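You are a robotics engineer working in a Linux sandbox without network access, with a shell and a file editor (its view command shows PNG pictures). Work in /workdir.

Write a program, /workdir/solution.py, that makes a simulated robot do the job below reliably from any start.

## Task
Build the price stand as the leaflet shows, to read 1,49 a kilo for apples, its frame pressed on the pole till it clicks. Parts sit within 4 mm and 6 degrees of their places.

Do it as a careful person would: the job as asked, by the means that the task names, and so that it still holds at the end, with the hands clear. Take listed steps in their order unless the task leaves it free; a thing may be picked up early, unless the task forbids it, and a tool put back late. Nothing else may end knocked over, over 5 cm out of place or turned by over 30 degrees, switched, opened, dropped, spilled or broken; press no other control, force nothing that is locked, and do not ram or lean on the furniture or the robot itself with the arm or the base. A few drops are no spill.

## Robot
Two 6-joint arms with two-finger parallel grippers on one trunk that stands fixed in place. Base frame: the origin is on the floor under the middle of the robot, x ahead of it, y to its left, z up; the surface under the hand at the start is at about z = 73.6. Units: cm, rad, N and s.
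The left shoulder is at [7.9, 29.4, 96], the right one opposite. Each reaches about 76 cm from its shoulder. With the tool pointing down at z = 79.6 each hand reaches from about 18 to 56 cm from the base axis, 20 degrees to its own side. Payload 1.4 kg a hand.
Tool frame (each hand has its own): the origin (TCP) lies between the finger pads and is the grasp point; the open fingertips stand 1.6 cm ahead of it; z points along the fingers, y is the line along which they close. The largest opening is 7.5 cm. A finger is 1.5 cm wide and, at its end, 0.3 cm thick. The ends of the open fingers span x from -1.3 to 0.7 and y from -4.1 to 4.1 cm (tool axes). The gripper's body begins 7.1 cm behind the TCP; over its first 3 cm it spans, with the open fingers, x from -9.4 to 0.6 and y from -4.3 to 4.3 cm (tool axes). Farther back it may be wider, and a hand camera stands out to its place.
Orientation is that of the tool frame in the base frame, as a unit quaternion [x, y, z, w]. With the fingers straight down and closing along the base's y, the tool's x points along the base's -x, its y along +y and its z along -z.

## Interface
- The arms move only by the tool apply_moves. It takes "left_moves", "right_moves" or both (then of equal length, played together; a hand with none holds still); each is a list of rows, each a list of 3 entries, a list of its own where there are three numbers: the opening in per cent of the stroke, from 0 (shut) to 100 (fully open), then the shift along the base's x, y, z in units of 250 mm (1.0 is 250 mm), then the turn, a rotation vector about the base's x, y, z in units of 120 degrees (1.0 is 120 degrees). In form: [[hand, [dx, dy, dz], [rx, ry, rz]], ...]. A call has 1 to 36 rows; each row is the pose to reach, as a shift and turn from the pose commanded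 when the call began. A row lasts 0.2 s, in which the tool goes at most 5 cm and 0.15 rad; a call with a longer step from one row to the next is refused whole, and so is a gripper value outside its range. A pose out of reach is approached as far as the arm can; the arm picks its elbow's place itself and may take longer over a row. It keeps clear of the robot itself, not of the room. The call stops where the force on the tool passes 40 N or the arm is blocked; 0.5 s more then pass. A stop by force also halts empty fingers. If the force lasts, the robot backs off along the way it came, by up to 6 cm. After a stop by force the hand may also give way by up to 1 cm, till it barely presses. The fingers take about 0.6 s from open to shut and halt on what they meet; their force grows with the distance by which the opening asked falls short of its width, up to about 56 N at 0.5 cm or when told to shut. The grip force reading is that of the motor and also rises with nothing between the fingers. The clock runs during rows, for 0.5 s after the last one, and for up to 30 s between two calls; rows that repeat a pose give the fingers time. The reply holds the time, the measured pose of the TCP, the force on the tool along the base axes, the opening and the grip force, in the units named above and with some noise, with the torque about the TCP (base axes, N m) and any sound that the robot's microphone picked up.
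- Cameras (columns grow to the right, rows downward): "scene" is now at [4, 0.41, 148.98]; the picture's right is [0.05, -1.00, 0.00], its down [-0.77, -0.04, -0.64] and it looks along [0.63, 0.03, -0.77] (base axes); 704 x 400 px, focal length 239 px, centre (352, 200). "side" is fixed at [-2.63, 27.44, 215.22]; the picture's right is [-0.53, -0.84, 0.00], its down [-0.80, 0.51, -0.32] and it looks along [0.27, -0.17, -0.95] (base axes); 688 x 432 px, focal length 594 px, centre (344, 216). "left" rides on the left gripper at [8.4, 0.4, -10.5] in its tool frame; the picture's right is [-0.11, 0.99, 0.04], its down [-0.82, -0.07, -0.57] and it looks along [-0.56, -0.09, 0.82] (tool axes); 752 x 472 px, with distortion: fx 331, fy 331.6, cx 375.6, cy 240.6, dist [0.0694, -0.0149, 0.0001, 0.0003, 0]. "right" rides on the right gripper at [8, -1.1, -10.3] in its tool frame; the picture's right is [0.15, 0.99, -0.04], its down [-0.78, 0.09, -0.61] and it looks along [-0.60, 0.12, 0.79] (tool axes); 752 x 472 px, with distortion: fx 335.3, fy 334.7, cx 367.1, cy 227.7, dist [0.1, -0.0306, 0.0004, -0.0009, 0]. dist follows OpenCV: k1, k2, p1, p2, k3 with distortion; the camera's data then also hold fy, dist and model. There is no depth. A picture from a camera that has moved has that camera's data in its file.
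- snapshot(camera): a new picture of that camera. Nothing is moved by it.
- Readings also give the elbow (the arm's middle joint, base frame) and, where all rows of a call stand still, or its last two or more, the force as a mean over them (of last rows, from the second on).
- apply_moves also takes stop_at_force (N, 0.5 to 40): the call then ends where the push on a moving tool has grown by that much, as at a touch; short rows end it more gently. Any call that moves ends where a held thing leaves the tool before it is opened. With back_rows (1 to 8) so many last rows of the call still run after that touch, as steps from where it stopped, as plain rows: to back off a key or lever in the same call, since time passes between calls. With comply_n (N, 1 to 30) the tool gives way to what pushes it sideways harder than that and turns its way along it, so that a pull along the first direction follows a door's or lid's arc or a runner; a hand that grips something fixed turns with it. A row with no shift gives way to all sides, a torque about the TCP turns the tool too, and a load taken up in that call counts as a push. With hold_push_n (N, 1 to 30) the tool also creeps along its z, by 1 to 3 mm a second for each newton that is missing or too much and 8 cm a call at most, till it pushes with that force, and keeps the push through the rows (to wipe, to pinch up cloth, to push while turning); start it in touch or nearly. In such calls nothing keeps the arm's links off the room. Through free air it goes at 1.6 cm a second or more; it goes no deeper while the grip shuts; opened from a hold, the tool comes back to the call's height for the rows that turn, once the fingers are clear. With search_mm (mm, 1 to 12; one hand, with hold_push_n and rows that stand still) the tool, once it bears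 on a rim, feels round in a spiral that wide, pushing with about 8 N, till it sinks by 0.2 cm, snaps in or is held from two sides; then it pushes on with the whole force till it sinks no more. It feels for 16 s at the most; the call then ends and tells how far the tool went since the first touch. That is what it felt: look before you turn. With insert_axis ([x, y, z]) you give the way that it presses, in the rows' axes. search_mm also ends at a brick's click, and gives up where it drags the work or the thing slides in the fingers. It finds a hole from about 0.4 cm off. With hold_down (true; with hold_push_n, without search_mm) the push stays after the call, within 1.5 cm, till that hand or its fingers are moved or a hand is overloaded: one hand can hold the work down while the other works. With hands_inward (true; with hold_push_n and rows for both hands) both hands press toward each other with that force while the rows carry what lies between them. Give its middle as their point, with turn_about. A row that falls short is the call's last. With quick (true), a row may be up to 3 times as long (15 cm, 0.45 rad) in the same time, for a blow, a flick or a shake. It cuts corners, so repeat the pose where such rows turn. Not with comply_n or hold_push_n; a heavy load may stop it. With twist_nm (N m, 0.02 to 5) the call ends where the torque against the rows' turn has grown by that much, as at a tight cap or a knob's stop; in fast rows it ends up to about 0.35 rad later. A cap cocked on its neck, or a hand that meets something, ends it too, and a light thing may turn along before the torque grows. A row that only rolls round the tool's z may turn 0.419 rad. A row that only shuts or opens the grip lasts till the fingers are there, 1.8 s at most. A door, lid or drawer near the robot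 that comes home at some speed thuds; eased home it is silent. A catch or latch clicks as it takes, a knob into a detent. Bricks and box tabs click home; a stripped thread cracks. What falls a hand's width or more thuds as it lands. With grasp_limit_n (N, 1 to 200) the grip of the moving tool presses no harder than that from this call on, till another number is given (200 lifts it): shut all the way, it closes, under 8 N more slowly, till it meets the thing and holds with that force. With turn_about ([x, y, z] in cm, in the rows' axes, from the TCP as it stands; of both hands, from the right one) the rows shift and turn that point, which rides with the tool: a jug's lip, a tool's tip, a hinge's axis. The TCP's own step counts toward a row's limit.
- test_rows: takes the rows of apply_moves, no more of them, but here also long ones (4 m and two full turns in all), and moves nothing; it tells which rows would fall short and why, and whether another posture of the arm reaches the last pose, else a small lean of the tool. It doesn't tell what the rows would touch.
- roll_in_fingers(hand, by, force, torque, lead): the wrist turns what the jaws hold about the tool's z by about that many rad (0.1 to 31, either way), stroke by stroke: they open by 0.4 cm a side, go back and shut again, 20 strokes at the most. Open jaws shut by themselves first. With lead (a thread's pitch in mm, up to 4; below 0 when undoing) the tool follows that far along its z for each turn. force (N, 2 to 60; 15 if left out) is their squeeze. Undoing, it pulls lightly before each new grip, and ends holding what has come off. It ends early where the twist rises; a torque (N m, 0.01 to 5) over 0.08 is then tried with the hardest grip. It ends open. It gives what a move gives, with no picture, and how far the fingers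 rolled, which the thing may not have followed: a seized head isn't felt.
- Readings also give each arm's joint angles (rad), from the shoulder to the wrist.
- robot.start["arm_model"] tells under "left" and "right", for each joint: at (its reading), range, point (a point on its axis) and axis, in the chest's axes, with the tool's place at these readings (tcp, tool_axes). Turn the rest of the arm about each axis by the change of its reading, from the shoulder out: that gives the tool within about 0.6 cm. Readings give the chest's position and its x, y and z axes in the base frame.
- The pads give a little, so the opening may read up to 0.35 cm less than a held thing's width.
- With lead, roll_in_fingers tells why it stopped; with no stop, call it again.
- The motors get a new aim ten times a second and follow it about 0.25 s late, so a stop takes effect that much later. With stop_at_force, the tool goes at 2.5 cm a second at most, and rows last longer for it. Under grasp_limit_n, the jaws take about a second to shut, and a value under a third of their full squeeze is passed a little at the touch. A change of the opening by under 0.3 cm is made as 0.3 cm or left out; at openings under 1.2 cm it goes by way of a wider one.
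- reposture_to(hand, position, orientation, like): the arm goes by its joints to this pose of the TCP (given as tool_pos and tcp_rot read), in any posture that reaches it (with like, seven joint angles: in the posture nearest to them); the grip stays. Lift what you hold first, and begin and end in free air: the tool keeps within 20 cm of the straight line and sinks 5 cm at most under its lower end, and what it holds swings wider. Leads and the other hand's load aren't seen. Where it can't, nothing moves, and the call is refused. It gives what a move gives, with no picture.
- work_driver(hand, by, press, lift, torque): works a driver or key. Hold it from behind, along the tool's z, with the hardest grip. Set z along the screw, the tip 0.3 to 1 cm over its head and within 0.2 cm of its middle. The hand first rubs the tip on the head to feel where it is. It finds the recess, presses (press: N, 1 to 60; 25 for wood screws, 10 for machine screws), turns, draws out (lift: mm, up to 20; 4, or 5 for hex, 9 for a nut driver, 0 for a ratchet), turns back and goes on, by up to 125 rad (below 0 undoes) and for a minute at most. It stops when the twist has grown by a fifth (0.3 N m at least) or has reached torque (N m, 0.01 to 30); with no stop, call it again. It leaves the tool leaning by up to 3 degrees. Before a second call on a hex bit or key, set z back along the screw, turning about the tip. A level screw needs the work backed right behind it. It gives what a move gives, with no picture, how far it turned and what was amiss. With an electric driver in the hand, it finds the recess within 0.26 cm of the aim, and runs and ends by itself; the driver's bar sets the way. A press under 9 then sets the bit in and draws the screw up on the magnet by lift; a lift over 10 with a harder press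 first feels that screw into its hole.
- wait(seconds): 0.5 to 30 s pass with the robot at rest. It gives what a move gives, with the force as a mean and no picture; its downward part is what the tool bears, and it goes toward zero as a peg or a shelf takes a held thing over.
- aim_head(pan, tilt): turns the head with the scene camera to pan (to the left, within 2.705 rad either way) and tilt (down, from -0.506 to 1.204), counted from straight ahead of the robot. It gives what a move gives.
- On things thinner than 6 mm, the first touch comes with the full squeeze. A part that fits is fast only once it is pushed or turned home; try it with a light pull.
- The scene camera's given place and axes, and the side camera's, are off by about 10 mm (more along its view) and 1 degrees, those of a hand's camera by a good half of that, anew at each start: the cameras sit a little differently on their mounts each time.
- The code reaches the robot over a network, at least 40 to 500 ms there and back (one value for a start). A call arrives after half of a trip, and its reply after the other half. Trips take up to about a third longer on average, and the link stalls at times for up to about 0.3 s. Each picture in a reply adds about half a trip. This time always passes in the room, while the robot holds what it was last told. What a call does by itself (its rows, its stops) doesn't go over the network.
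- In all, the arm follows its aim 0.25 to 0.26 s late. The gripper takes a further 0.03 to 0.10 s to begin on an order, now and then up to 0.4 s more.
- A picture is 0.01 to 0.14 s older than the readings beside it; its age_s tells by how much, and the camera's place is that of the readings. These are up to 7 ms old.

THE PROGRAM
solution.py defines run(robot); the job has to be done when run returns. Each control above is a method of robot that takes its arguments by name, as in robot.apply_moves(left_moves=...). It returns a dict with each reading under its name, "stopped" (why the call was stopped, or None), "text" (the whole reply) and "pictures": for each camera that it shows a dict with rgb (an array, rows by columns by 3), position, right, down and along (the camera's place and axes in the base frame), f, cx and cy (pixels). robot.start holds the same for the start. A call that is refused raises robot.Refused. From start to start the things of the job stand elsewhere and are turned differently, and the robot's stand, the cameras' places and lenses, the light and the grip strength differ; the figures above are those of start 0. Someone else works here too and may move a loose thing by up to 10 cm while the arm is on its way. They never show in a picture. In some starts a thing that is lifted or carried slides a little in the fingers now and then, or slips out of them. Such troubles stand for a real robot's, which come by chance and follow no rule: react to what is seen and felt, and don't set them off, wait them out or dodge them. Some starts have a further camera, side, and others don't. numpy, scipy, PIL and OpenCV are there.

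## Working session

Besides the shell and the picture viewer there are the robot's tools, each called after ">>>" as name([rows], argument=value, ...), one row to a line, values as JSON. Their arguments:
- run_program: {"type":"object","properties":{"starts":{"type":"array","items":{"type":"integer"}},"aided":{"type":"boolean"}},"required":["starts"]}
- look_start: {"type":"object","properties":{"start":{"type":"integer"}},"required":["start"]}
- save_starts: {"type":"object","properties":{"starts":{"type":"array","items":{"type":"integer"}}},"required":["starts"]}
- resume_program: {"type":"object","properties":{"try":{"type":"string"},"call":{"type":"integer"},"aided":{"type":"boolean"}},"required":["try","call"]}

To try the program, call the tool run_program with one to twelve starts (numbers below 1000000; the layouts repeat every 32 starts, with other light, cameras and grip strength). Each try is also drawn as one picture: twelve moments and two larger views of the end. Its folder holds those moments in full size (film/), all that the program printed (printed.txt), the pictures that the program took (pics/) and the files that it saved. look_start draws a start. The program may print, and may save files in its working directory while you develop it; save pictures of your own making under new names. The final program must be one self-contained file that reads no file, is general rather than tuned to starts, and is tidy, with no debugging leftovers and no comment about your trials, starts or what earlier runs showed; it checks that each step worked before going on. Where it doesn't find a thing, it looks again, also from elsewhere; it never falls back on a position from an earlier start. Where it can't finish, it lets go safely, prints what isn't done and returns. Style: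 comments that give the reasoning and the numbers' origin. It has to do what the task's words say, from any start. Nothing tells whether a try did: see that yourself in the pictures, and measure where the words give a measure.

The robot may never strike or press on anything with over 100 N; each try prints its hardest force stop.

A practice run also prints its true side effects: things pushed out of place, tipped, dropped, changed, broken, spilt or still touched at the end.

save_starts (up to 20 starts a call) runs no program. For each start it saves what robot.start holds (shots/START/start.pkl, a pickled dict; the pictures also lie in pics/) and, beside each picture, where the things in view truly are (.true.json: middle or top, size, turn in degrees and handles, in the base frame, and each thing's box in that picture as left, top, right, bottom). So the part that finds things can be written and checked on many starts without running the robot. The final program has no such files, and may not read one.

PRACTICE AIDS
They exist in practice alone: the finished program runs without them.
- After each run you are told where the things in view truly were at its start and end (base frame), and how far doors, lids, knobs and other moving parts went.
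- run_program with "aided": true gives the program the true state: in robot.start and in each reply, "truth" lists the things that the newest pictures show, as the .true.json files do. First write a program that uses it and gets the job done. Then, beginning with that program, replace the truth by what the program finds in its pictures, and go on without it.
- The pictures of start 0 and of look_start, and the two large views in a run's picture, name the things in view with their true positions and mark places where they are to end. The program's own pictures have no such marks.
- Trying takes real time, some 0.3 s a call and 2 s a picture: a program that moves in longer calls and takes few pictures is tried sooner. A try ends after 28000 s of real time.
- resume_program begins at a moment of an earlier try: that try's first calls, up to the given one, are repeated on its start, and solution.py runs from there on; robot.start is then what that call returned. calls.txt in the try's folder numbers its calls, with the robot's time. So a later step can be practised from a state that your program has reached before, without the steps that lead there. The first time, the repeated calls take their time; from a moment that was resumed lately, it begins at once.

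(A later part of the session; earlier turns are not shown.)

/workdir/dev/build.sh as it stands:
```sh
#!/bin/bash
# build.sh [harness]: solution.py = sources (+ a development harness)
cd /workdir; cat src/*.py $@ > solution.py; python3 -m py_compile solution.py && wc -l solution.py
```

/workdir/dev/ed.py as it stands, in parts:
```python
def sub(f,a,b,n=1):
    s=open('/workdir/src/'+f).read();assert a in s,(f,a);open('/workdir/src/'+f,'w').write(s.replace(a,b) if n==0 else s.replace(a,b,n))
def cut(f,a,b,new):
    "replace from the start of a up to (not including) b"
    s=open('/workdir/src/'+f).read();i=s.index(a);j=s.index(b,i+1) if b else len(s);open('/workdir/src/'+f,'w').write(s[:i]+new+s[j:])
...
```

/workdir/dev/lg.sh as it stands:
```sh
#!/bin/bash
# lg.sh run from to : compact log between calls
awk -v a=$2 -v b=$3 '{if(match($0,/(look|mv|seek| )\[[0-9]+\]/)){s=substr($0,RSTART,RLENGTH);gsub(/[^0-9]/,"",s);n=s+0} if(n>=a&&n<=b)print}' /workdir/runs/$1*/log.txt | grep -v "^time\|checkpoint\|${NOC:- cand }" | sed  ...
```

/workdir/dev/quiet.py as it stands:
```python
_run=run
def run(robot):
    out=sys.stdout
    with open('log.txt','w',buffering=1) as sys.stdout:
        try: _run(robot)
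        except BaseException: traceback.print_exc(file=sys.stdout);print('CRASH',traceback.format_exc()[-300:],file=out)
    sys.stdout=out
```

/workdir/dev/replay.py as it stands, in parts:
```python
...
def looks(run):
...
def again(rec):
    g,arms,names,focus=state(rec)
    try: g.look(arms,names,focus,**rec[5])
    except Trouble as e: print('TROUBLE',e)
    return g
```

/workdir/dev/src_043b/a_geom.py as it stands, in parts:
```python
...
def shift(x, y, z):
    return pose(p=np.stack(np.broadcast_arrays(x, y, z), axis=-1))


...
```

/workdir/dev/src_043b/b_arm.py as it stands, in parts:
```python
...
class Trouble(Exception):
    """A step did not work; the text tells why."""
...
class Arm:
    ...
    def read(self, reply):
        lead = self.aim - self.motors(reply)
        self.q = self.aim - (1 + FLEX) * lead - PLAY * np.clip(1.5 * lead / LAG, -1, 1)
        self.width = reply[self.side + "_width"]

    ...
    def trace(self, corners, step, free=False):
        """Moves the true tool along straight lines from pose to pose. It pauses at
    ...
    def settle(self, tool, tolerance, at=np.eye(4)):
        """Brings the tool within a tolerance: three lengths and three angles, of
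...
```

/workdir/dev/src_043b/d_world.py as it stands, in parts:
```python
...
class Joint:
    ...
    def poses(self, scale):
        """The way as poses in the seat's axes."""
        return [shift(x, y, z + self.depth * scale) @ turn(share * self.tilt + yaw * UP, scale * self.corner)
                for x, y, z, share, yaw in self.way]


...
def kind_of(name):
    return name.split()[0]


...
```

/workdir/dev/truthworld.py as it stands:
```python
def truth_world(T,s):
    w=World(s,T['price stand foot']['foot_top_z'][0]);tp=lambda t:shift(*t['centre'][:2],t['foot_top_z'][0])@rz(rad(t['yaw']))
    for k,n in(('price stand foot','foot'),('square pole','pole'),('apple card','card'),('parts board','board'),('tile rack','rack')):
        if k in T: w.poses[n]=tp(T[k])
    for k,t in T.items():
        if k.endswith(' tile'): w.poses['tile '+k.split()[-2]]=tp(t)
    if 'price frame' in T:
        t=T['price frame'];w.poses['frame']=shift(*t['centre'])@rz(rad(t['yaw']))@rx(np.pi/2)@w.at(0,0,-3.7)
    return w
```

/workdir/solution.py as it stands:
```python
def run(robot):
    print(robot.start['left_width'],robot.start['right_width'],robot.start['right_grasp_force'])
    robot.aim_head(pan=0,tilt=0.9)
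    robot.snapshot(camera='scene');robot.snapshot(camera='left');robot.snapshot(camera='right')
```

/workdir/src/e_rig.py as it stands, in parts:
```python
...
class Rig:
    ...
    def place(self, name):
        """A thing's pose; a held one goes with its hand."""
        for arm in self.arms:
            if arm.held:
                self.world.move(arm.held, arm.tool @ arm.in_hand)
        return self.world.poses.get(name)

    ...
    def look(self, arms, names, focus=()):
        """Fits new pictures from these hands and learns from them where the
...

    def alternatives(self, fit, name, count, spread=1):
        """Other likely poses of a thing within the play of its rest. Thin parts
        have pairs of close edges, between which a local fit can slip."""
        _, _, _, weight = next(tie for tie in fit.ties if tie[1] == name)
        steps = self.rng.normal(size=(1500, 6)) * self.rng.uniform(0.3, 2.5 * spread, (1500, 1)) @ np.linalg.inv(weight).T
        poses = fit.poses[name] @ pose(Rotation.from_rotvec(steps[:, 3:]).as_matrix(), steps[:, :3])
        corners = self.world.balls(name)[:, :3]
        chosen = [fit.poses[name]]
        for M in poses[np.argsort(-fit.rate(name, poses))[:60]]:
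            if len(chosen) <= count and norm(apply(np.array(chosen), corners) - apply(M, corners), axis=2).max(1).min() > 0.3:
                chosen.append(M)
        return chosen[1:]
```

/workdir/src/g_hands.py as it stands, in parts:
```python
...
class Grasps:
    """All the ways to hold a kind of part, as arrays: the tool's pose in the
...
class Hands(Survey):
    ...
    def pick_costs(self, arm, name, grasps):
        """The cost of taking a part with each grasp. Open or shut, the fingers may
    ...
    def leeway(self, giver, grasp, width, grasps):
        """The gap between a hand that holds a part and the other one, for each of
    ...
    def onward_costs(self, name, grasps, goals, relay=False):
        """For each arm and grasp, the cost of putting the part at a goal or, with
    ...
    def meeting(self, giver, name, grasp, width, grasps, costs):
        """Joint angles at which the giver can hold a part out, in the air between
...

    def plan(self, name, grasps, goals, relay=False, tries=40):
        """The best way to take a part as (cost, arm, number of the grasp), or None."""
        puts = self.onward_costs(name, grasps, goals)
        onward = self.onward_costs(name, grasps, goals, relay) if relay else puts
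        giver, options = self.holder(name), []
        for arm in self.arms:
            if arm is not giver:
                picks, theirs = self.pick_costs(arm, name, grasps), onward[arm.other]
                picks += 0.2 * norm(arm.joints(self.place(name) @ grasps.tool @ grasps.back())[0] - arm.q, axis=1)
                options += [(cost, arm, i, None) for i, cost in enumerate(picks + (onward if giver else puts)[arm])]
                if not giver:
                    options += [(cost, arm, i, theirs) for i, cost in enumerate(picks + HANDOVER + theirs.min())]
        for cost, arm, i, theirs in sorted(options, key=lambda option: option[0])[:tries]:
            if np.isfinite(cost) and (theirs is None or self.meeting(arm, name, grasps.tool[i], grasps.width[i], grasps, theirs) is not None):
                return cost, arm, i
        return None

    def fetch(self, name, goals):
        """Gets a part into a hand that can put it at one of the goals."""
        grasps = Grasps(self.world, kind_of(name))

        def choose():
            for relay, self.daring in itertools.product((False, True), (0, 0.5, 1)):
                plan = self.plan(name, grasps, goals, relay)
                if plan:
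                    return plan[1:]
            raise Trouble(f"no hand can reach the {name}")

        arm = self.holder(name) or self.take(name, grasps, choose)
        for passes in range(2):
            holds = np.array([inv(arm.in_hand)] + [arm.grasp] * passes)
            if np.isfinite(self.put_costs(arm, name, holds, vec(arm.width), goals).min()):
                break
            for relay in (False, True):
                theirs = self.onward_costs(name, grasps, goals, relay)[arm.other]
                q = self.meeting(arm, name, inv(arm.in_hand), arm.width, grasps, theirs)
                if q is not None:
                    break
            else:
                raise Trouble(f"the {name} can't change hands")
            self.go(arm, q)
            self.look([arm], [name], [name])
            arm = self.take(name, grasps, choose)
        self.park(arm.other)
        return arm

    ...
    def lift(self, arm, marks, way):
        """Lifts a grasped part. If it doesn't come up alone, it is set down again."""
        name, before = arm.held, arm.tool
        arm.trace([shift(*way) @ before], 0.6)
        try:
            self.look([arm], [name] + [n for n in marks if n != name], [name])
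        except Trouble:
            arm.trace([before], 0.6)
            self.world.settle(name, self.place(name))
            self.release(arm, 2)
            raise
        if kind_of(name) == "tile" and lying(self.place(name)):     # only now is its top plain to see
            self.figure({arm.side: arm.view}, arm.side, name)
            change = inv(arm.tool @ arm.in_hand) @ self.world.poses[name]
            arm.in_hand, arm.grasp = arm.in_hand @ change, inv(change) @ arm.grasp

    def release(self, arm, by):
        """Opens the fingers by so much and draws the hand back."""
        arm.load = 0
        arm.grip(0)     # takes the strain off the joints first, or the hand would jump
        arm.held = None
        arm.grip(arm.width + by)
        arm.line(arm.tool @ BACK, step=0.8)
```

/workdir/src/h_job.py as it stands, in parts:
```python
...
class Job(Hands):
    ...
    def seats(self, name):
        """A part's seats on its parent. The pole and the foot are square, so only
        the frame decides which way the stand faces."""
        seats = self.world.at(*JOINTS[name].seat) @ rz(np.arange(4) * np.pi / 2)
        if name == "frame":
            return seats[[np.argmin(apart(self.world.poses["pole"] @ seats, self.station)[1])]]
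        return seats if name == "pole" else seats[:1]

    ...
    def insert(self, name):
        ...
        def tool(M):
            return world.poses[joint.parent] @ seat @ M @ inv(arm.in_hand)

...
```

View /workdir/pics/m.png

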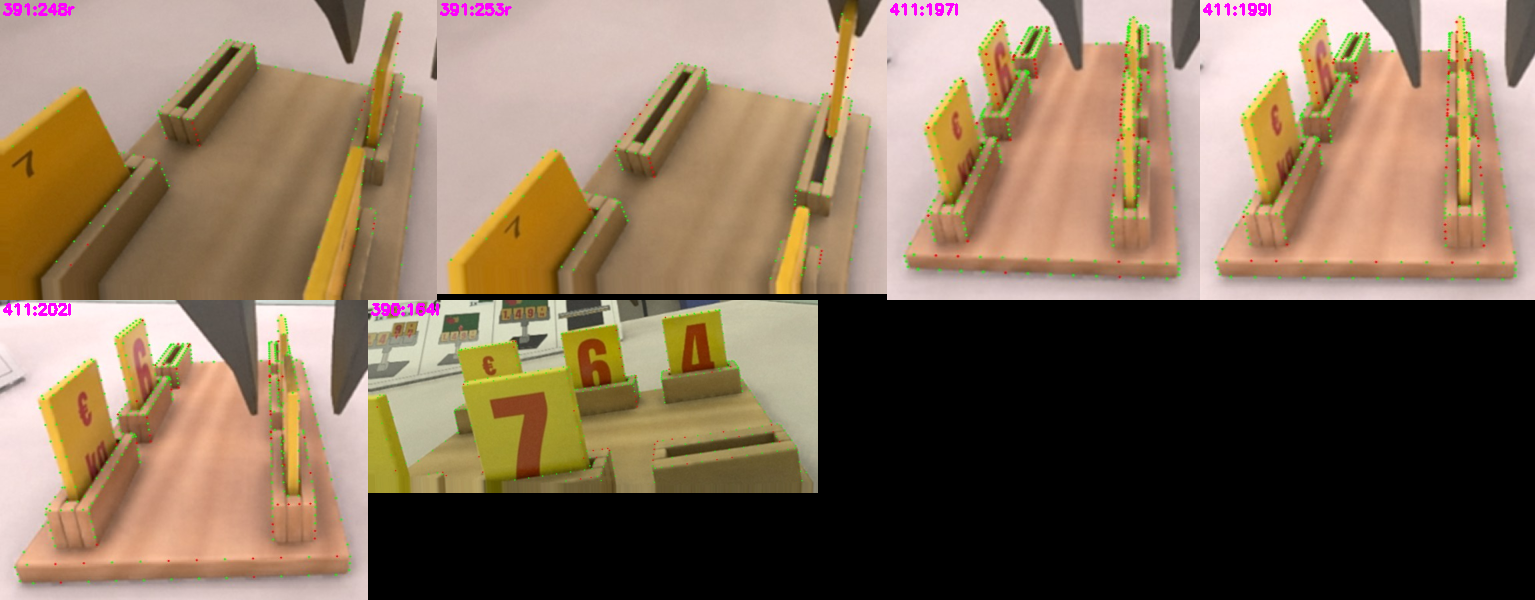

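```bash
cd /workdir && dev/lg.sh 044_start390 166 186 130; cat > /tmp/a.py <<'E'
exec(open('/workdir/dev/replay.py').read())
g=again(looks('044_start390')[164]);name='tile four';G=Grasps(g.world,'tile');goals=g.world.poses['frame']@g.seats(name)
for g.daring in (0,1):
    puts=g.onward_costs(name,G,goals)
    for a in g.arms:
        p=g.pick_costs(a,name,G);print(g.daring,a.side,'picks',np.isfinite(p).sum(),p.min(),'puts',np.isfinite(puts[a]).sum(),puts[a].min(),'both',(p+puts[a]).min())
    t=time.time();print(g.plan(name,G,goals),time.time()-t)
p=g.pick_costs(g.right,name,G)
for i in np.argsort(p)[:60:3]:
    gap=g.leeway(g.right,G.tool[i],G.width[i],G)
    print(i,'%.1f'%p[i],G.width[i],G.tool[i][:3,2],G.tool[i][:3,1],'gap %.2f'%np.max(np.where(np.isfinite(puts[g.left]),gap,-9)),g.meeting(g.right,name,G.tool[i],G.width[i],G,puts[g.left]) is not None)
E
python3 /tmp/a.py
```

```text
 mv[166] l travel 77.7 miss [0.1 -0.0 -0.1] F [3.0, 1.0, 0.9]
 seek[168] foot scene True 1.0s table
 seek[168] board scene True 0.8s table
 seek[168] rack scene True 1.7s table
 seek[168] tile four scene True 2.0s rack
 mv[169] r travel 40.7 miss [0.0 -0.0 -0.1] F [-3.8, -1.4, 0.8]
 look[170] r S[0.7] foot:0.0 board:0.8 rack:0.6 dr[0.1 0.0 -0.0 -0.2 -0.1 0.2]
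 seek[170] tile four right True 1.1s rack
 figure tile four right four
 mv[171] r travel 40.9 miss [-0.0 0.2 -0.4] F [0.9, -0.8, 1.5]
 mv[173] l travel 77.2 miss [-0.0 -0.2 0.2] F [-1.5, 4.5, 1.8]
 look[174] l S[0.7] rack:0.7 nine:0.8 seven:0.8 kilo:0.6 six:0.8 four:0.7 dl[0.2 0.0 0.2 -0.3 -0.2 0.3] d_tile four[0.3 0.0 0.0 -0
 mv[175] l trace 2.5 miss [0.0 0.2 -0.2] F [-2.9, 6.9, 0.9]
 look[176] l S[0.7] rack:0.6 nine:0.0 seven:0.8 kilo:0.8 six:0.7 four:0.8 dl[0.0 -0.0 0.0 -0.1 0.2 0.1] d_tile four[-0.0 0.1 -0. -
 mv[177] l settle 0.5 miss [0.0 -0.0 0.0] F [-0.6, 1.6, 0.6]
 mv[178] l trace 3.6 miss [-0.1 -0.1 0.0] F [-3.0, 6.6, 0.4]
 look[179] l S[0.6] rack:0.6 nine:0.0 seven:0.6 kilo:0.0 six:0.7 four:0.9 dl[0. 0.0 -0.0 0.1 0.1 -0.0] d_tile four[0.1 0.0 -0.0 0.
 mv[180] l grip 0.0 miss [0.0 0.1 -0.0] F [-0.3, 0.8, 0.6]
 mv[181] l trace 4.0 miss [0.1 0. 0.1] F [0.1, 0.7, -1.7]
 look[182] l S[0.8] four:0.9 rack:0.7 nine:0.0 seven:0.0 kilo:0.8 six:0.7 dl[-0.0 -0.0 -0.0 -0.0 -0.0 0.0] d_tile four[0.0 0.0 0.1
 mv[183] l travel 57.6 miss [-0.0 -0.1 0.1] F [1.1, -1.7, 1.4]
 mv[185] r travel 70.0 miss [0.0 0.0 -0.0] F [-4.0, -3.4, -0.8]
0 left picks 2 7.656872149168196 puts 46 1.0668887805571419 both 9.192203131201229
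0 right picks 48 0.5266983873418741 puts 0 inf both inf
None 0.39958786964416504
1 left picks 2 7.656872149168196 puts 46 1.0668887805571419 both 9.192203131201229
1 right picks 48 0.5266983873418741 puts 0 inf both inf
None 0.39342474937438965
40 0.5 0.4204510480224533 [ 0.  0. -1.] [ 0. -1.  0.] gap 0.00 False
34 0.6 0.4204510480224533 [-0.34 -0.   -0.94] [ 0. -1.  0.] gap 0.00 False
16 0.8 0.4204510480224533 [-0.17  0.   -0.98] [0. 1. 0.] gap 0.00 False
13 0.9 0.4204510480224533 [ 0.  0. -1.] [0. 1. 0.] gap 0.00 False
10 1.5 0.4204510480224533 [ 0.17  0.   -0.98] [0. 1. 0.] gap 0.00 False
38 2.6 0.4204510480224533 [-0.17 -0.   -0.98] [ 0. -1.  0.] gap 0.00 False
36 2.7 0.4204510480224533 [-0.17 -0.   -0.98] [ 0. -1.  0.] gap 0.00 False
33 2.8 0.4204510480224533 [-0.34 -0.   -0.94] [ 0. -1.  0.] gap 0.00 False
32 2.9 0.4204510480224533 [-0.5  -0.   -0.87] [ 0. -1.  0.] gap 0.00 False
20 2.9 0.4204510480224533 [-0.34  0.   -0.94] [0. 1. 0.] gap 0.00 False
21 3.0 0.4204510480224533 [-0.5   0.   -0.87] [0. 1. 0.] gap 0.00 False
14 3.1 0.4204510480224533 [ 0.  0. -1.] [0. 1. 0.] gap 0.00 False
24 3.2 0.4204510480224533 [-0.64  0.   -0.77] [0. 1. 0.] gap 0.00 False
45 3.4 0.4204510480224533 [ 0.34  0.   -0.94] [ 0. -1.  0.] gap 0.00 False
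57 4.8 4.204510480224533 [ 0.    0.34 -0.94] [-1.  0.  0.] gap 0.00 False
55 5.2 4.204510480224533 [ 0.    0.64 -0.77] [-1.  0.  0.] gap 0.00 False
7 inf 0.4204510480224533 [ 0.34  0.   -0.94] [0. 1. 0.] gap 0.00 False
4 inf 0.4204510480224533 [ 0.5   0.   -0.87] [0. 1. 0.] gap 0.00 False
1 inf 0.4204510480224533 [ 0.64  0.   -0.77] [0. 1. 0.] gap 0.00 False
53 inf 0.4204510480224533 [ 0.64  0.   -0.77] [ 0. -1.  0.] gap 0.00 False
```

```bash
cd /workdir && python3 - <<'E'
import sys;sys.path.insert(0,'dev')
from ed import *
cut('g_hands.py','''        for cost, arm, i, theirs in sorted(options''','''    def fetch''','''        for n, (cost, arm, i, theirs) in enumerate(sorted(options, key=lambda option: option[0])):
            if np.isinf(cost):
                break
            if theirs is None or n < tries and self.meeting(arm, name, grasps.tool[i], grasps.width[i], grasps, theirs) is not None:
                return cost, arm, i
        return None

''')
sub('g_hands.py','relay=False, tries=40','relay=False, tries=80')
cut('g_hands.py','''        name, before = arm.held, arm.tool
''','''        if kind_of(name) == "tile" and lying''','''        name, before = arm.held, arm.tool
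        others = [n for n in marks if n != name]
        arm.trace([shift(*way) @ before], 0.6)
        if not (self.sees([arm], [name] + others, [name]) or others and self.sees([arm], others)):
            arm.trace([before], 0.6)
            self.world.settle(name, self.place(name))
            self.release(arm, 2)
            raise Trouble(f"the {name} didn't come up as it should")
''')
sub('e_rig.py','''    def alternatives(self''','''    def sees(self, arms, names, focus=()):
        """A look that tells whether it matched."""
        try:
            self.look(arms, names, focus)
        except Trouble:
            return False
        return True

    def alternatives(self''')
E
cat src/f_survey.py
```

```text
# ------------------------------------------------------------ finding things

def ramp(x, a, b):
    return np.clip((x - a) / (b - a), 0, 1)


def tints(view, camera, table):
    """Soft masks of the things' colours. They are judged by log ratios against
    the table's own colour, which cancels the light's and the camera's cast."""
    x, y = grid(range(22, 60, 2), range(-44, 45, 2))
    local = apply(inv(camera), np.c_[x, y, np.full(len(x), table)])
    pixels = view.project(local[local[:, 2] > 1])
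    colours = np.array(sorted(view.sample(view.rgb, pixels[None, view.usable(pixels)])[0].astype(float), key=sum))
    # Things and fingers cover up to half of these points, and all are darker.
    top = np.median(colours[int(0.6 * len(colours)):], axis=0)
    r, g, b = np.log((cv2.GaussianBlur(view.rgb, (0, 0), 0.8) + 4.0) / (top + 4)).astype(np.float32).transpose(2, 0, 1)
    light, neutral = (r + g + b) / 3, ramp(np.maximum(abs(r - g), g - b), 0.25, 0.12)
    return {"dark": neutral * ramp(light, -0.35, -0.6), "pale": neutral * ramp(light, -0.9, -0.6),
            "grey": neutral * ramp(b - r, 0.04, 0.11) * ramp(light, -0.7, -0.45),
            "wood": ramp(r - b, 0.1, 0.22) * ramp(r - g, -0.1, 0),
            "yellow": ramp((r - b) * (1 + 0.6 * ramp(g, -0.2, -0.05)), 0.55, 0.85),      # paler where the light falls on it
            "green": ramp(g - r, 0.08, 0.2) * ramp(g - b, -0.1, 0), "red": r - g, "light": light,
            "print": ramp(cv2.GaussianBlur(neutral * abs(light - cv2.GaussianBlur(light, (0, 0), 3)), (0, 0), 5), 0.02, 0.08)}


def find_brink(view, camera, table):
    """The table's near edge as x at y = 0 and a slope: the farthest line along most
    of which the top gives way to something darker, be it the robot's platform."""
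    light, y = tints(view, camera, table)["light"], np.arange(-30, 31)
    lines = np.transpose(grid(np.arange(15, 40, 0.25), np.arange(-0.25, 0.25, 0.01)))
    x = lines[:, :1] + lines[:, 1:] * y
    top, beyond = (view.sample(light, view.project(apply(inv(camera), shift(x + dx, y, table)[..., :3, 3]))) for dx in (0.6, -0.3))
    share = np.mean((top > -0.25) & (beyond < top - 0.1), axis=1)
    return lines[np.argmax(share + 0.3 * lines[:, 0] * (share > min(0.65, 0.8 * share.max())))]


# What a thing shows from afar: one or two rectangles as tint, middle and half sides.
PATCHES = {
    "foot": [("dark", (0, 0, 0.8), (6.5, 6.5, 0))],
    "board": [("wood", (0, 0, 1), (13.5, 6, 0)), ("green", (*CARD_HOLDER, 8), (9, 0, 4))],
    "rack": [("wood", (0, 0, 1), (10.5, 6, 0)), *[("yellow", (*slot, 4.9), (2, 0, 1.9)) for slot in SLOTS]],
    "leaflet": [("print", (0, 0, 14), (21, 0, 14))],
    "frame": [("grey", (0, 0, 4.7), (9.45, 0, 2.7)), ("grey", (0, 0, 1), (1, 0, 1))],
    "pole": [("dark", (0, 0, 7.8), (0.5, 0, 0.8)), ("pale", (0, 0, 4.5), (0.7, 0, 2.5))],
    "tile": [("yellow", (0, 0, 2.9), (2, 0, 2.9))],
    "card": [("green", (0, 0, 6.25), (9, 0, 6.25))],
}
# How it can rest: its turns about x and its own z in degrees, and its origin's height.
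STANCES = {"foot": [(0, 0, 0)], "board": [(0, 0, 0)], "rack": [(0, 0, 0)], "leaflet": [(-19, 0, 0)],
           "frame": [(90, 0, 1.3), (-90, 0, 1.3)], "pole": [(0, 0, 0), (90, 0, 0.7)],
           "tile": [(0, 0, 0), (90, 0, 0.2)], "card": [(0, 0, 0), (90, 0, 0.2)]}
# A tile that was dropped may also lean on a slot's wall or stand on its side.
FALLEN = [(65, 0, 0.2), (90, 32, 1.2), (90, 90, 2)]
# Where to look first for the parts that have a holder.
HOLDERS = {"card": ("board", CARD_HOLDER), "pole": ("board", POLE_HOLDER),
           **{f"tile {k + 1}": ("rack", slot) for k, slot in enumerate(SLOTS)}}
# Into how many equal turns about z its shape falls.
SYMMETRY = {"foot": 4, "pole": 4, "rack": 2, "tile": 2, "card": 2}
# The tiles' red figures as far as they show above the rack, in cells of 2.5 by 3 mm.
FIGURES = dict(zip(("one", "four", "nine", "kilo", "six", "seven"), np.reshape([c == "#" for c in "".join("""
    .......... .......... .......... .......... .......... ..........
    ...##..... ...#####.. ...####... ....##.... ..######.. .########.
    .####..... ...#####.. ..######.. ...###.... ..#######. .########.
    .####..... ...#####.. .###..###. ...###.... .###..###. .....####.
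    ..###..... ..######.. .###..###. ....##.... .###...... .....###..
    ..###..... ..##.###.. .###..###. .......... .###...... .....###..
    ..###..... ..##.###.. .###..###. .......... .#######.. ....###...
    ..###..... .###.###.. .########. .......... .########. ....###...
    ..###..... .##..###.. ..#######. ..#....... .###..###. ...####...
    ..###..... .##..###.. ......###. ..##.###.. .###..###. ...###....
    ..###..... .########. ......###. ..##.###.. .###..###. ...###....
    ..###..##. .########. .###..###. ..##.#.#.. ..##..##.. ..####....
    """.split())], (12, 6, 10)).swapaxes(0, 1).reshape(6, -1)))
ANYWHERE = 62, (48, 0)      # radius and middle of the table's part within reach


class Survey(Rig):
    """Finding things by their colours first and then by their edges."""

    def paint(self, fit, v, name):
        """A function that rates poses of a thing by the colours in a view. Where
        known things or the fingers may hide it, the colour counts half."""
        world, view, camera = self.world, fit.views[v], fit.poses[v]
        masks, kind = tints(view, camera, world.table), kind_of(name)
        covered, taken = 1 - view.free, np.zeros_like(view.free)
        corners = [(taken, apply(arm.tool, piece * [1, s, 1])) for arm in self.arms if arm.side == v
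                   for piece in finger_corners(arm.width) + [HAND_CORNERS] for s in (1, -1)]
        for other in set(world.poses) - {name}:
            alike = PATCHES[kind_of(other)][0][0] == PATCHES[kind][0][0] or other == "leaflet"
            corners += [(taken if alike else covered, apply(world.poses[other], np.transpose(grid(*box.reshape(3, 2)))))
                        for box in np.array(BOXES[kind_of(other)])[:, :6] * world.size(other)]
        for image, points in corners:
            cv2.fillConvexPoly(image, cv2.convexHull(view.project(apply(inv(camera), points)).astype(np.int32)), 1)

        def look_up(mask, poses, points):
            pixels = view.project(apply(inv(camera) @ poses, points * world.size(name)))
            x, y = np.moveaxis(np.clip(pixels + 0.5, 0, [view.width - 1, view.height - 1]).astype(int), -1, 0)
            return mask[y, x].mean(-1)

        def rate(poses, middle_only=False):
            scores = []
            for tint, middle, half in PATCHES[kind]:
                plain = masks[tint] * (1 - taken) * view.free
                if middle_only:
                    return look_up(plain, poses, middle + np.transpose(grid(*[np.unique([-h, 0, h]) * 0.6 for h in half])))
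                steps = np.transpose(grid(*[np.linspace(-1, 1, 5 if h > 2 or not scores else 3) if h else [0] for h in half]))
                rim = steps[abs(steps).max(1) == 1] * (half + min(0.3 + 0.1 * max(half), 1.3) * np.ones(3))
                scores.append(look_up(np.maximum(plain, 0.5 * (covered | taken)), poses, middle + 0.85 * steps * half)
                              - 0.6 * look_up(plain, poses, middle + rim))
            return 0.6 * scores[0] + 0.4 * np.mean(scores[1:] or scores, axis=0)

        return rate

    def guesses(self, fit, v, name, around, radius):
        """The likeliest distinct poses of a thing within a radius, by colour."""
        world, kind, rate = self.world, kind_of(name), self.paint(fit, v, name)
        step = 0.4 if kind in ("pole", "tile") else 1
        x, y = grid(*[np.arange(c - radius, c + radius, step) for c in around[:2]])
        spots = shift(x, y, world.table)[(x > 17) & (np.hypot(x - around[0], y - around[1]) < radius)]
        if len(STANCES[kind]) > 1:
            spots[:, 2, 3] = world.ground(spots[:, :3, 3])
        chosen, corners = [], np.transpose(grid(*world.hull(name)[0].reshape(3, 2))) + UP
        for angle, roll, height in STANCES[kind] + FALLEN * (kind == "tile" and name in JOINTS):
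            stance = world.at(0, 0, height) @ rx(rad(angle)) @ rz(rad(roll))
            stance = shift(*-apply(stance, world.size(name) * vec(*PATCHES[kind][0][1]))[:2], 0) @ stance
            share = rate(spots @ rz(-np.pi / 2) @ stance, True)
            likely = spots[np.argsort(-share)[:np.clip(np.sum(share > 0.2), 1, 1500)]]
            yaws = rad(np.arange(0, 360 / (SYMMETRY.get(kind, 1) if angle == 0 else 1), 7.5))
            yaws = yaws[np.sin(yaws) < -0.5] if kind == "leaflet" else yaws     # it is read from the front
            poses = (likely[:, None] @ rz(yaws) @ stance).reshape(-1, 4, 4)
            score, points = rate(poses), apply(poses, corners)
            if kind == "pole" and angle:    # its shaft may have the table's colour, so edges have to tell how it lies
                best, shape = np.argsort(-score)[:4000], world.shape(name)
                score[best] += fit.views[v].support(inv(fit.poses[v]) @ poses[best], shape.points, shape.tangents).mean(1)
            for _ in range(6 // len(STANCES[kind])):
                i = np.argmax(score)
                chosen.append(poses[i])
                score[norm(points - points[i], axis=2).max(1) < 4 * step] = 0
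        return chosen, rate

    def seek(self, views, v, name, radius, around=None):
        """Looks for a thing by its colour in one of the views and fits its edges in
        all of them. A thing that is found is put into the world."""
        world, kind, found = self.world, kind_of(name), []
        fit = self.scene([], views, without=world.family(name), margin=0.1)
        guesses, rate = self.guesses(fit, v, name, world.middle(name) if around is None else around, radius)
        rates = [rate] + [self.paint(fit, "scene", name) for other in views if v != other == "scene"]
        before = world.poses.get(name)
        for M in guesses + [before] * (before is not None):
            if rate(M[None])[0] < 0.3:
                continue
            twins = M @ rz(2 * np.pi * np.arange(4) / SYMMETRY.get(kind, 1))
            M, fit.ties = twins[np.argmin(apart(twins, rz(-np.pi / 2) if before is None else before)[1])], []
            fit.add_body(name, world.shape(name), M)
            for rider in world.family(name)[1:]:
                fit.add_body(rider, world.shape(rider), M @ inv(before) @ world.poses[rider], on=name)
            fit.tie("base", name, (1, 0.5, 1, 0.07, 0.12, 0.07) if lying(M) else (1, 1, 0.1, 0.02, 0.02, 0.15))
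            for camera in views:
                fit.tie("base", camera, READING / 50)
            fit.solve((4, 3, 2))
            M = best_of(fit, [{}] + [{name: other} for other in self.alternatives(fit, name, 2)], (3, 2)).poses[name]
            colour, (edges, count) = np.mean([rate(M[None])[0] for rate in rates]), fit.quality()
            self.note(name, M, colour, edges)
            shows = max(rate(M[None], True)[0] for rate in rates) > 0.15
            if shows and colour > 0.3 and edges > 0.2 and colour + edges > 0.8:
                # Edges tell less if few show or if they are seen from afar. And most
                # likely a part is still where it was thought to be.
                trust = (0.7 if v == "scene" else 1.5) * count / (count + 10)
                moved = 0 if before is None or name in PLATES else np.minimum(apart(M, before), 1).sum()
                found.append((colour + trust * edges - 0.12 * moved, M))
        if found:
            # One view tells the distance poorly, but nothing lies under the table.
            M = max(found, key=lambda hit: hit[0])[1]
            sight, sunk = (fit.poses[v] - M)[:3, 3], world.table - world.balls(name, M, 0)[:, 2].min()
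            world.settle(name, shift(*max(sunk - 0.1, 0) * sight / sight[2]) @ M if lying(M) else M)
        return bool(found)

    def note(self, *a):
        pass

    def overview(self, pan=0.1):
        """A picture of the whole table from the head."""
        self.robot.aim_head(pan=pan, tilt=0.95)
        picture = self.robot.snapshot(camera="scene")["pictures"]["scene"]
        self.head = camera_pose(picture)
        return {"scene": View(picture)}

    def merge(self, views, names):
        """Fits things and cameras together. Pictures leave the size and the place
        of the whole open; those follow from where the cameras and the table
        should be."""
        for _ in range(4):
            old, fit = self.world, self.scene(names, views).solve((5, 3, 2))
            read = {"scene": self.head, **{arm.side: forward(arm.side, arm.q) @ arm.mount for arm in self.arms}}
            rows = [vec(0, 0, 1, old.table, TABLE) / 0.6, vec(0, 0, 0, 1, 1) / 0.06]
            for v in views:
                rows += list(np.c_[np.eye(3), fit.poses[v][:3, 3], read[v][:3, 3]] / (1.5 if v == "scene" else vec([0.8], [0.8], [0.4])))
            *offset, growth = np.linalg.lstsq(np.array(rows)[:, :4], np.array(rows)[:, 4], rcond=None)[0]
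            poses = {n: pose(M[:3, :3], growth * M[:3, 3] + offset) for n, M in fit.poses.items()}
            self.world = World(old.scale * growth, growth * old.table + offset[2], old.poses, old.rests)
            self.world.update({name: poses[name] for name in names})
            self.head_error = inv(self.head) @ poses["scene"]
            for arm in self.arms:
                if arm.side in views:
                    arm.seen_at(poses[arm.side], True)

    def close_up(self, spot, direction):
        """A picture of a spot by the nearer hand that gets there, from about that
        direction. The plates in view show where its camera truly is."""
        for arm in sorted(self.arms, key=lambda arm: norm(SHOULDER[arm.side] - spot)):
            self.park(arm.other)
            if self.face(arm, spot + 3 * np.r_[np.eye(3), -np.eye(3)[:2]], lambda u: 3 * u @ unit(direction), (20, 25, 30)):
                with contextlib.suppress(Trouble):
                    self.look([arm], PLATES)
                return {arm.side: arm.view}, arm.side
        raise Trouble("no hand gets to look there")

    def figure(self, views, v, name):
        """Reads a tile or the card and turns its pose the right way round. Gives
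        the figure, "apples" or "back", or None where the view is too poor."""
        world, view, camera = self.world, views[v], self.scene([], views).poses[v]
        masks = tints(view, camera, world.table)
        squarely = unit(world.middle(name) - camera[:3, 3]) @ world.poses[name][:3, 1]
        M = world.poses[name] @ rz(np.pi * (squarely < 0))
        ways = [M] + [M @ turn([0, np.pi, 0], world.shape(name).middle)] * int(lying(M))     # lying, it has no up

        def sample(tint, way, x, z):
            points = np.stack(np.atleast_2d(x, 0 * x - 0.2, z), axis=-1) * world.scale
            return view.sample(masks[tint] * view.free, view.project(apply(inv(camera) @ way, points)))

        if abs(squarely) < 0.25:
            return None
        if name == "card":
            # The front is green between the apples and the words, the back white.
            green = sample("green", M, *grid(np.arange(-8, 8.5), np.arange(7, 12.1, 0.5))).mean()
            label = "apples" if green > 0.3 else "back" if green < 0.1 else None
        else:
            z, x = grid(5.15 - 0.3 * np.arange(12), 0.25 * np.arange(-4.5, 5))
            dx, dz = grid(*[np.linspace(-0.3, 0.3, 7)] * 2)
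            reds = [sample("red", way, x + dx[:, None], z + dz[:, None]) for way in ways]
            # Print varies by over 0.15, and the right figure correlates by over 0.8.
            # A back only has a small dark mark near its top.
            if np.median(reds[0].std(1)) < 0.08:
                least, spot = 0, grid(np.arange(-1, 1, 0.1), np.arange(3.6, 5.2, 0.1))
                readings = [(np.ptp(sample("light", way, *spot)), "back", k) for k, way in enumerate(ways)]
            else:
                # A nine that has fallen is not to be taken for the six.
                least, readings = 0.72, [(np.corrcoef(cells, red)[0, 1:].max(), label, k) for k, red in enumerate(reds)
                                         for label, cells in FIGURES.items() if (label, name) != ("six", "tile nine") or not lying(M)]
            (second, _, _), (best, label, k) = sorted([(-1, "", 0)] + readings)[-2:]
            plain = np.mean([sample(tint, M, x, z) for tint in ("yellow", "wood")]) > 0.72     # a gleam pales it
            if best < max(least, second + 0.1) or not (plain or best > 0.85 and label != "back"):
                return None
            M = ways[k]
        world.poses[name] = M @ rz(np.pi * (label == "back"))
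        return label

    def read_tiles(self, views, v):
        """Names the tiles after their figures. One that is turned away is looked
        at from behind, unless it is the only one left."""
        world = self.world
        labels = {name: None for name in world.poses if kind_of(name) == "tile"}
        for attempt in range(6):
            for name in labels:
                if labels[name] not in FIGURES:
                    labels[name] = self.figure(views, v, name) or labels[name]
            twice = {label for label in FIGURES if list(labels.values()).count(label) > 1}
            labels = {name: None if label in twice else label for name, label in labels.items()}
            unread = sorted((name for name in labels if labels[name] not in FIGURES), key=lambda n: world.middle(n)[0])
            left = set(FIGURES) - set(labels.values())
            if len(left) == len(unread) == 1 and labels[unread[0]]:
                labels[unread.pop()] = left.pop()
            if not unread or not any("tile " + label in JOINTS for label in left):
                break
            name = unread[attempt % len(unread)]
            views, v = self.close_up(world.middle(name) + 2 * UP, world.poses[name][:3, :3] @ [self.rng.normal(0, 0.2), -1, 0.6])
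            self.seek(views, v, name, 3)
        for name, label in labels.items():
            if label in FIGURES:
                world.poses["tile " + label], world.rests["tile " + label] = world.poses.pop(name), world.rests.pop(name)
        for name in set(JOINTS) - set(world.poses) - {"frame"}:
            raise Trouble(f"the {name} can't be told from the others")

    def find(self, name, spot):
        """Looks for a part round a spot with the hands, from a new side each time.
        A tile is only taken for the right one by its figure, unless it lies on it."""
        world, direction = self.world, vec(-0.7, 0, 1)
        for attempt in range(1, 6):
            views, v = self.close_up(spot, direction)
            direction = apply(rz(2.0 * attempt), [-0.7, 0, 1])
            if not self.seek(views, v, name, 16, spot):
                continue
            if kind_of(name) not in ("tile", "card") or name not in JOINTS:
                return
            label, M = self.figure(views, v, name), world.poses[name]
            if f"tile {label}" == name or label == "apples" or label == "back" and (name == "card" or lying(M)):
                return
            if label in FIGURES:
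                world.settle("tile " + label, M)
            elif attempt % 2:
                spot, direction = world.middle(name), 0.6 * UP - M[:3, 1] if abs(M[2, 1]) < 0.6 else direction + 2 * UP
        raise Trouble(f"the {name} can't be found")

    def survey(self, attempt):
        """Finds everything: roughly from the head, then closely with both hands."""
        self.world, self.head_error = World(1.0, TABLE), np.eye(4)
        for arm in self.arms:
            arm.forget()
            self.park(arm)
            self.calibrate(arm)
        views = self.overview(0.1 + 0.25 * attempt * (-1) ** attempt)
        self.find_plates(views)
        for name in ("leaflet", "frame"):
            self.seek(views, "scene", name, *ANYWHERE)
        eyes = dict(zip(sorted(("board", "rack"), key=lambda n: -self.world.middle(n)[1]), self.arms))
        for plate, arm in eyes.items():
            M = self.world.poses[plate]
            front = unit(UP - M[:3, 1] * np.sign(M[0, 1]))
            if not self.face(arm, apply(M, np.transpose(grid([-7, 7], [-4, 4], [4.5]))), lambda u: 3 * u @ front,
                             (29, 33), self.world.poses):
                raise Trouble(f"no hand gets to look at the {plate}")
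            self.look([arm], [plate], [plate])
            views[arm.side] = arm.view
        self.find_parts(views, eyes)
        self.brink = find_brink(views["scene"], self.head @ self.head_error, self.world.table)

    def find_plates(self, views):
        """Finds the foot, the board and the rack in the head's picture. The foot's
        plain outline gives the things' size first. The parts are put into their
        holders, as a first guess."""
        for name in PLATES:
            if not self.seek(views, "scene", name, *ANYWHERE):
                raise Trouble(f"the {name} can't be found")
            if name == "foot":
                self.merge(views, [name])
            for part, (plate, spot) in HOLDERS.items():
                if plate == name:
                    self.world.settle(part, self.world.poses[plate] @ self.world.at(*spot, 1))
            self.seek(views, "scene", name, 5)
        self.merge(views, list(self.world.poses))

    def find_parts(self, views, eyes):
        """Finds the parts in the head's picture and in those of the hand that looks
        at their plate, and tells their fronts from their backs."""
        others, head = [name for name in ("leaflet", "frame") if name in self.world.poses], self.head @ self.head_error
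        self.merge(views, PLATES)
        for name in others:
            self.world.move(name, self.head @ self.head_error @ inv(head) @ self.world.poses[name])
            self.seek(views, "scene", name, 6)
        for name, (plate, _) in HOLDERS.items():
            if not any(self.seek(views, eyes[plate].side, name, radius) for radius in (3.5 if plate == "rack" else 7, 16)):
                self.find(name, self.world.middle(name))
        if not self.figure(views, eyes["board"].side, "card"):
            self.find("card", self.world.middle("card"))
        self.read_tiles(views, eyes["rack"].side)
        if "frame" not in others:       # only the card can hide it from the head
            self.find("frame", self.world.middle("card") + [10, 0, 0])
```

```bash
cd /workdir && dev/build.sh dev/harness.py dev/quiet.py; python3 -c "print([416+l for l in (10,15,17,20,0,1,2,3,4,5,8,9)])"
```

```text
2355 solution.py
[426, 431, 433, 436, 416, 417, 418, 419, 420, 421, 424, 425]
```

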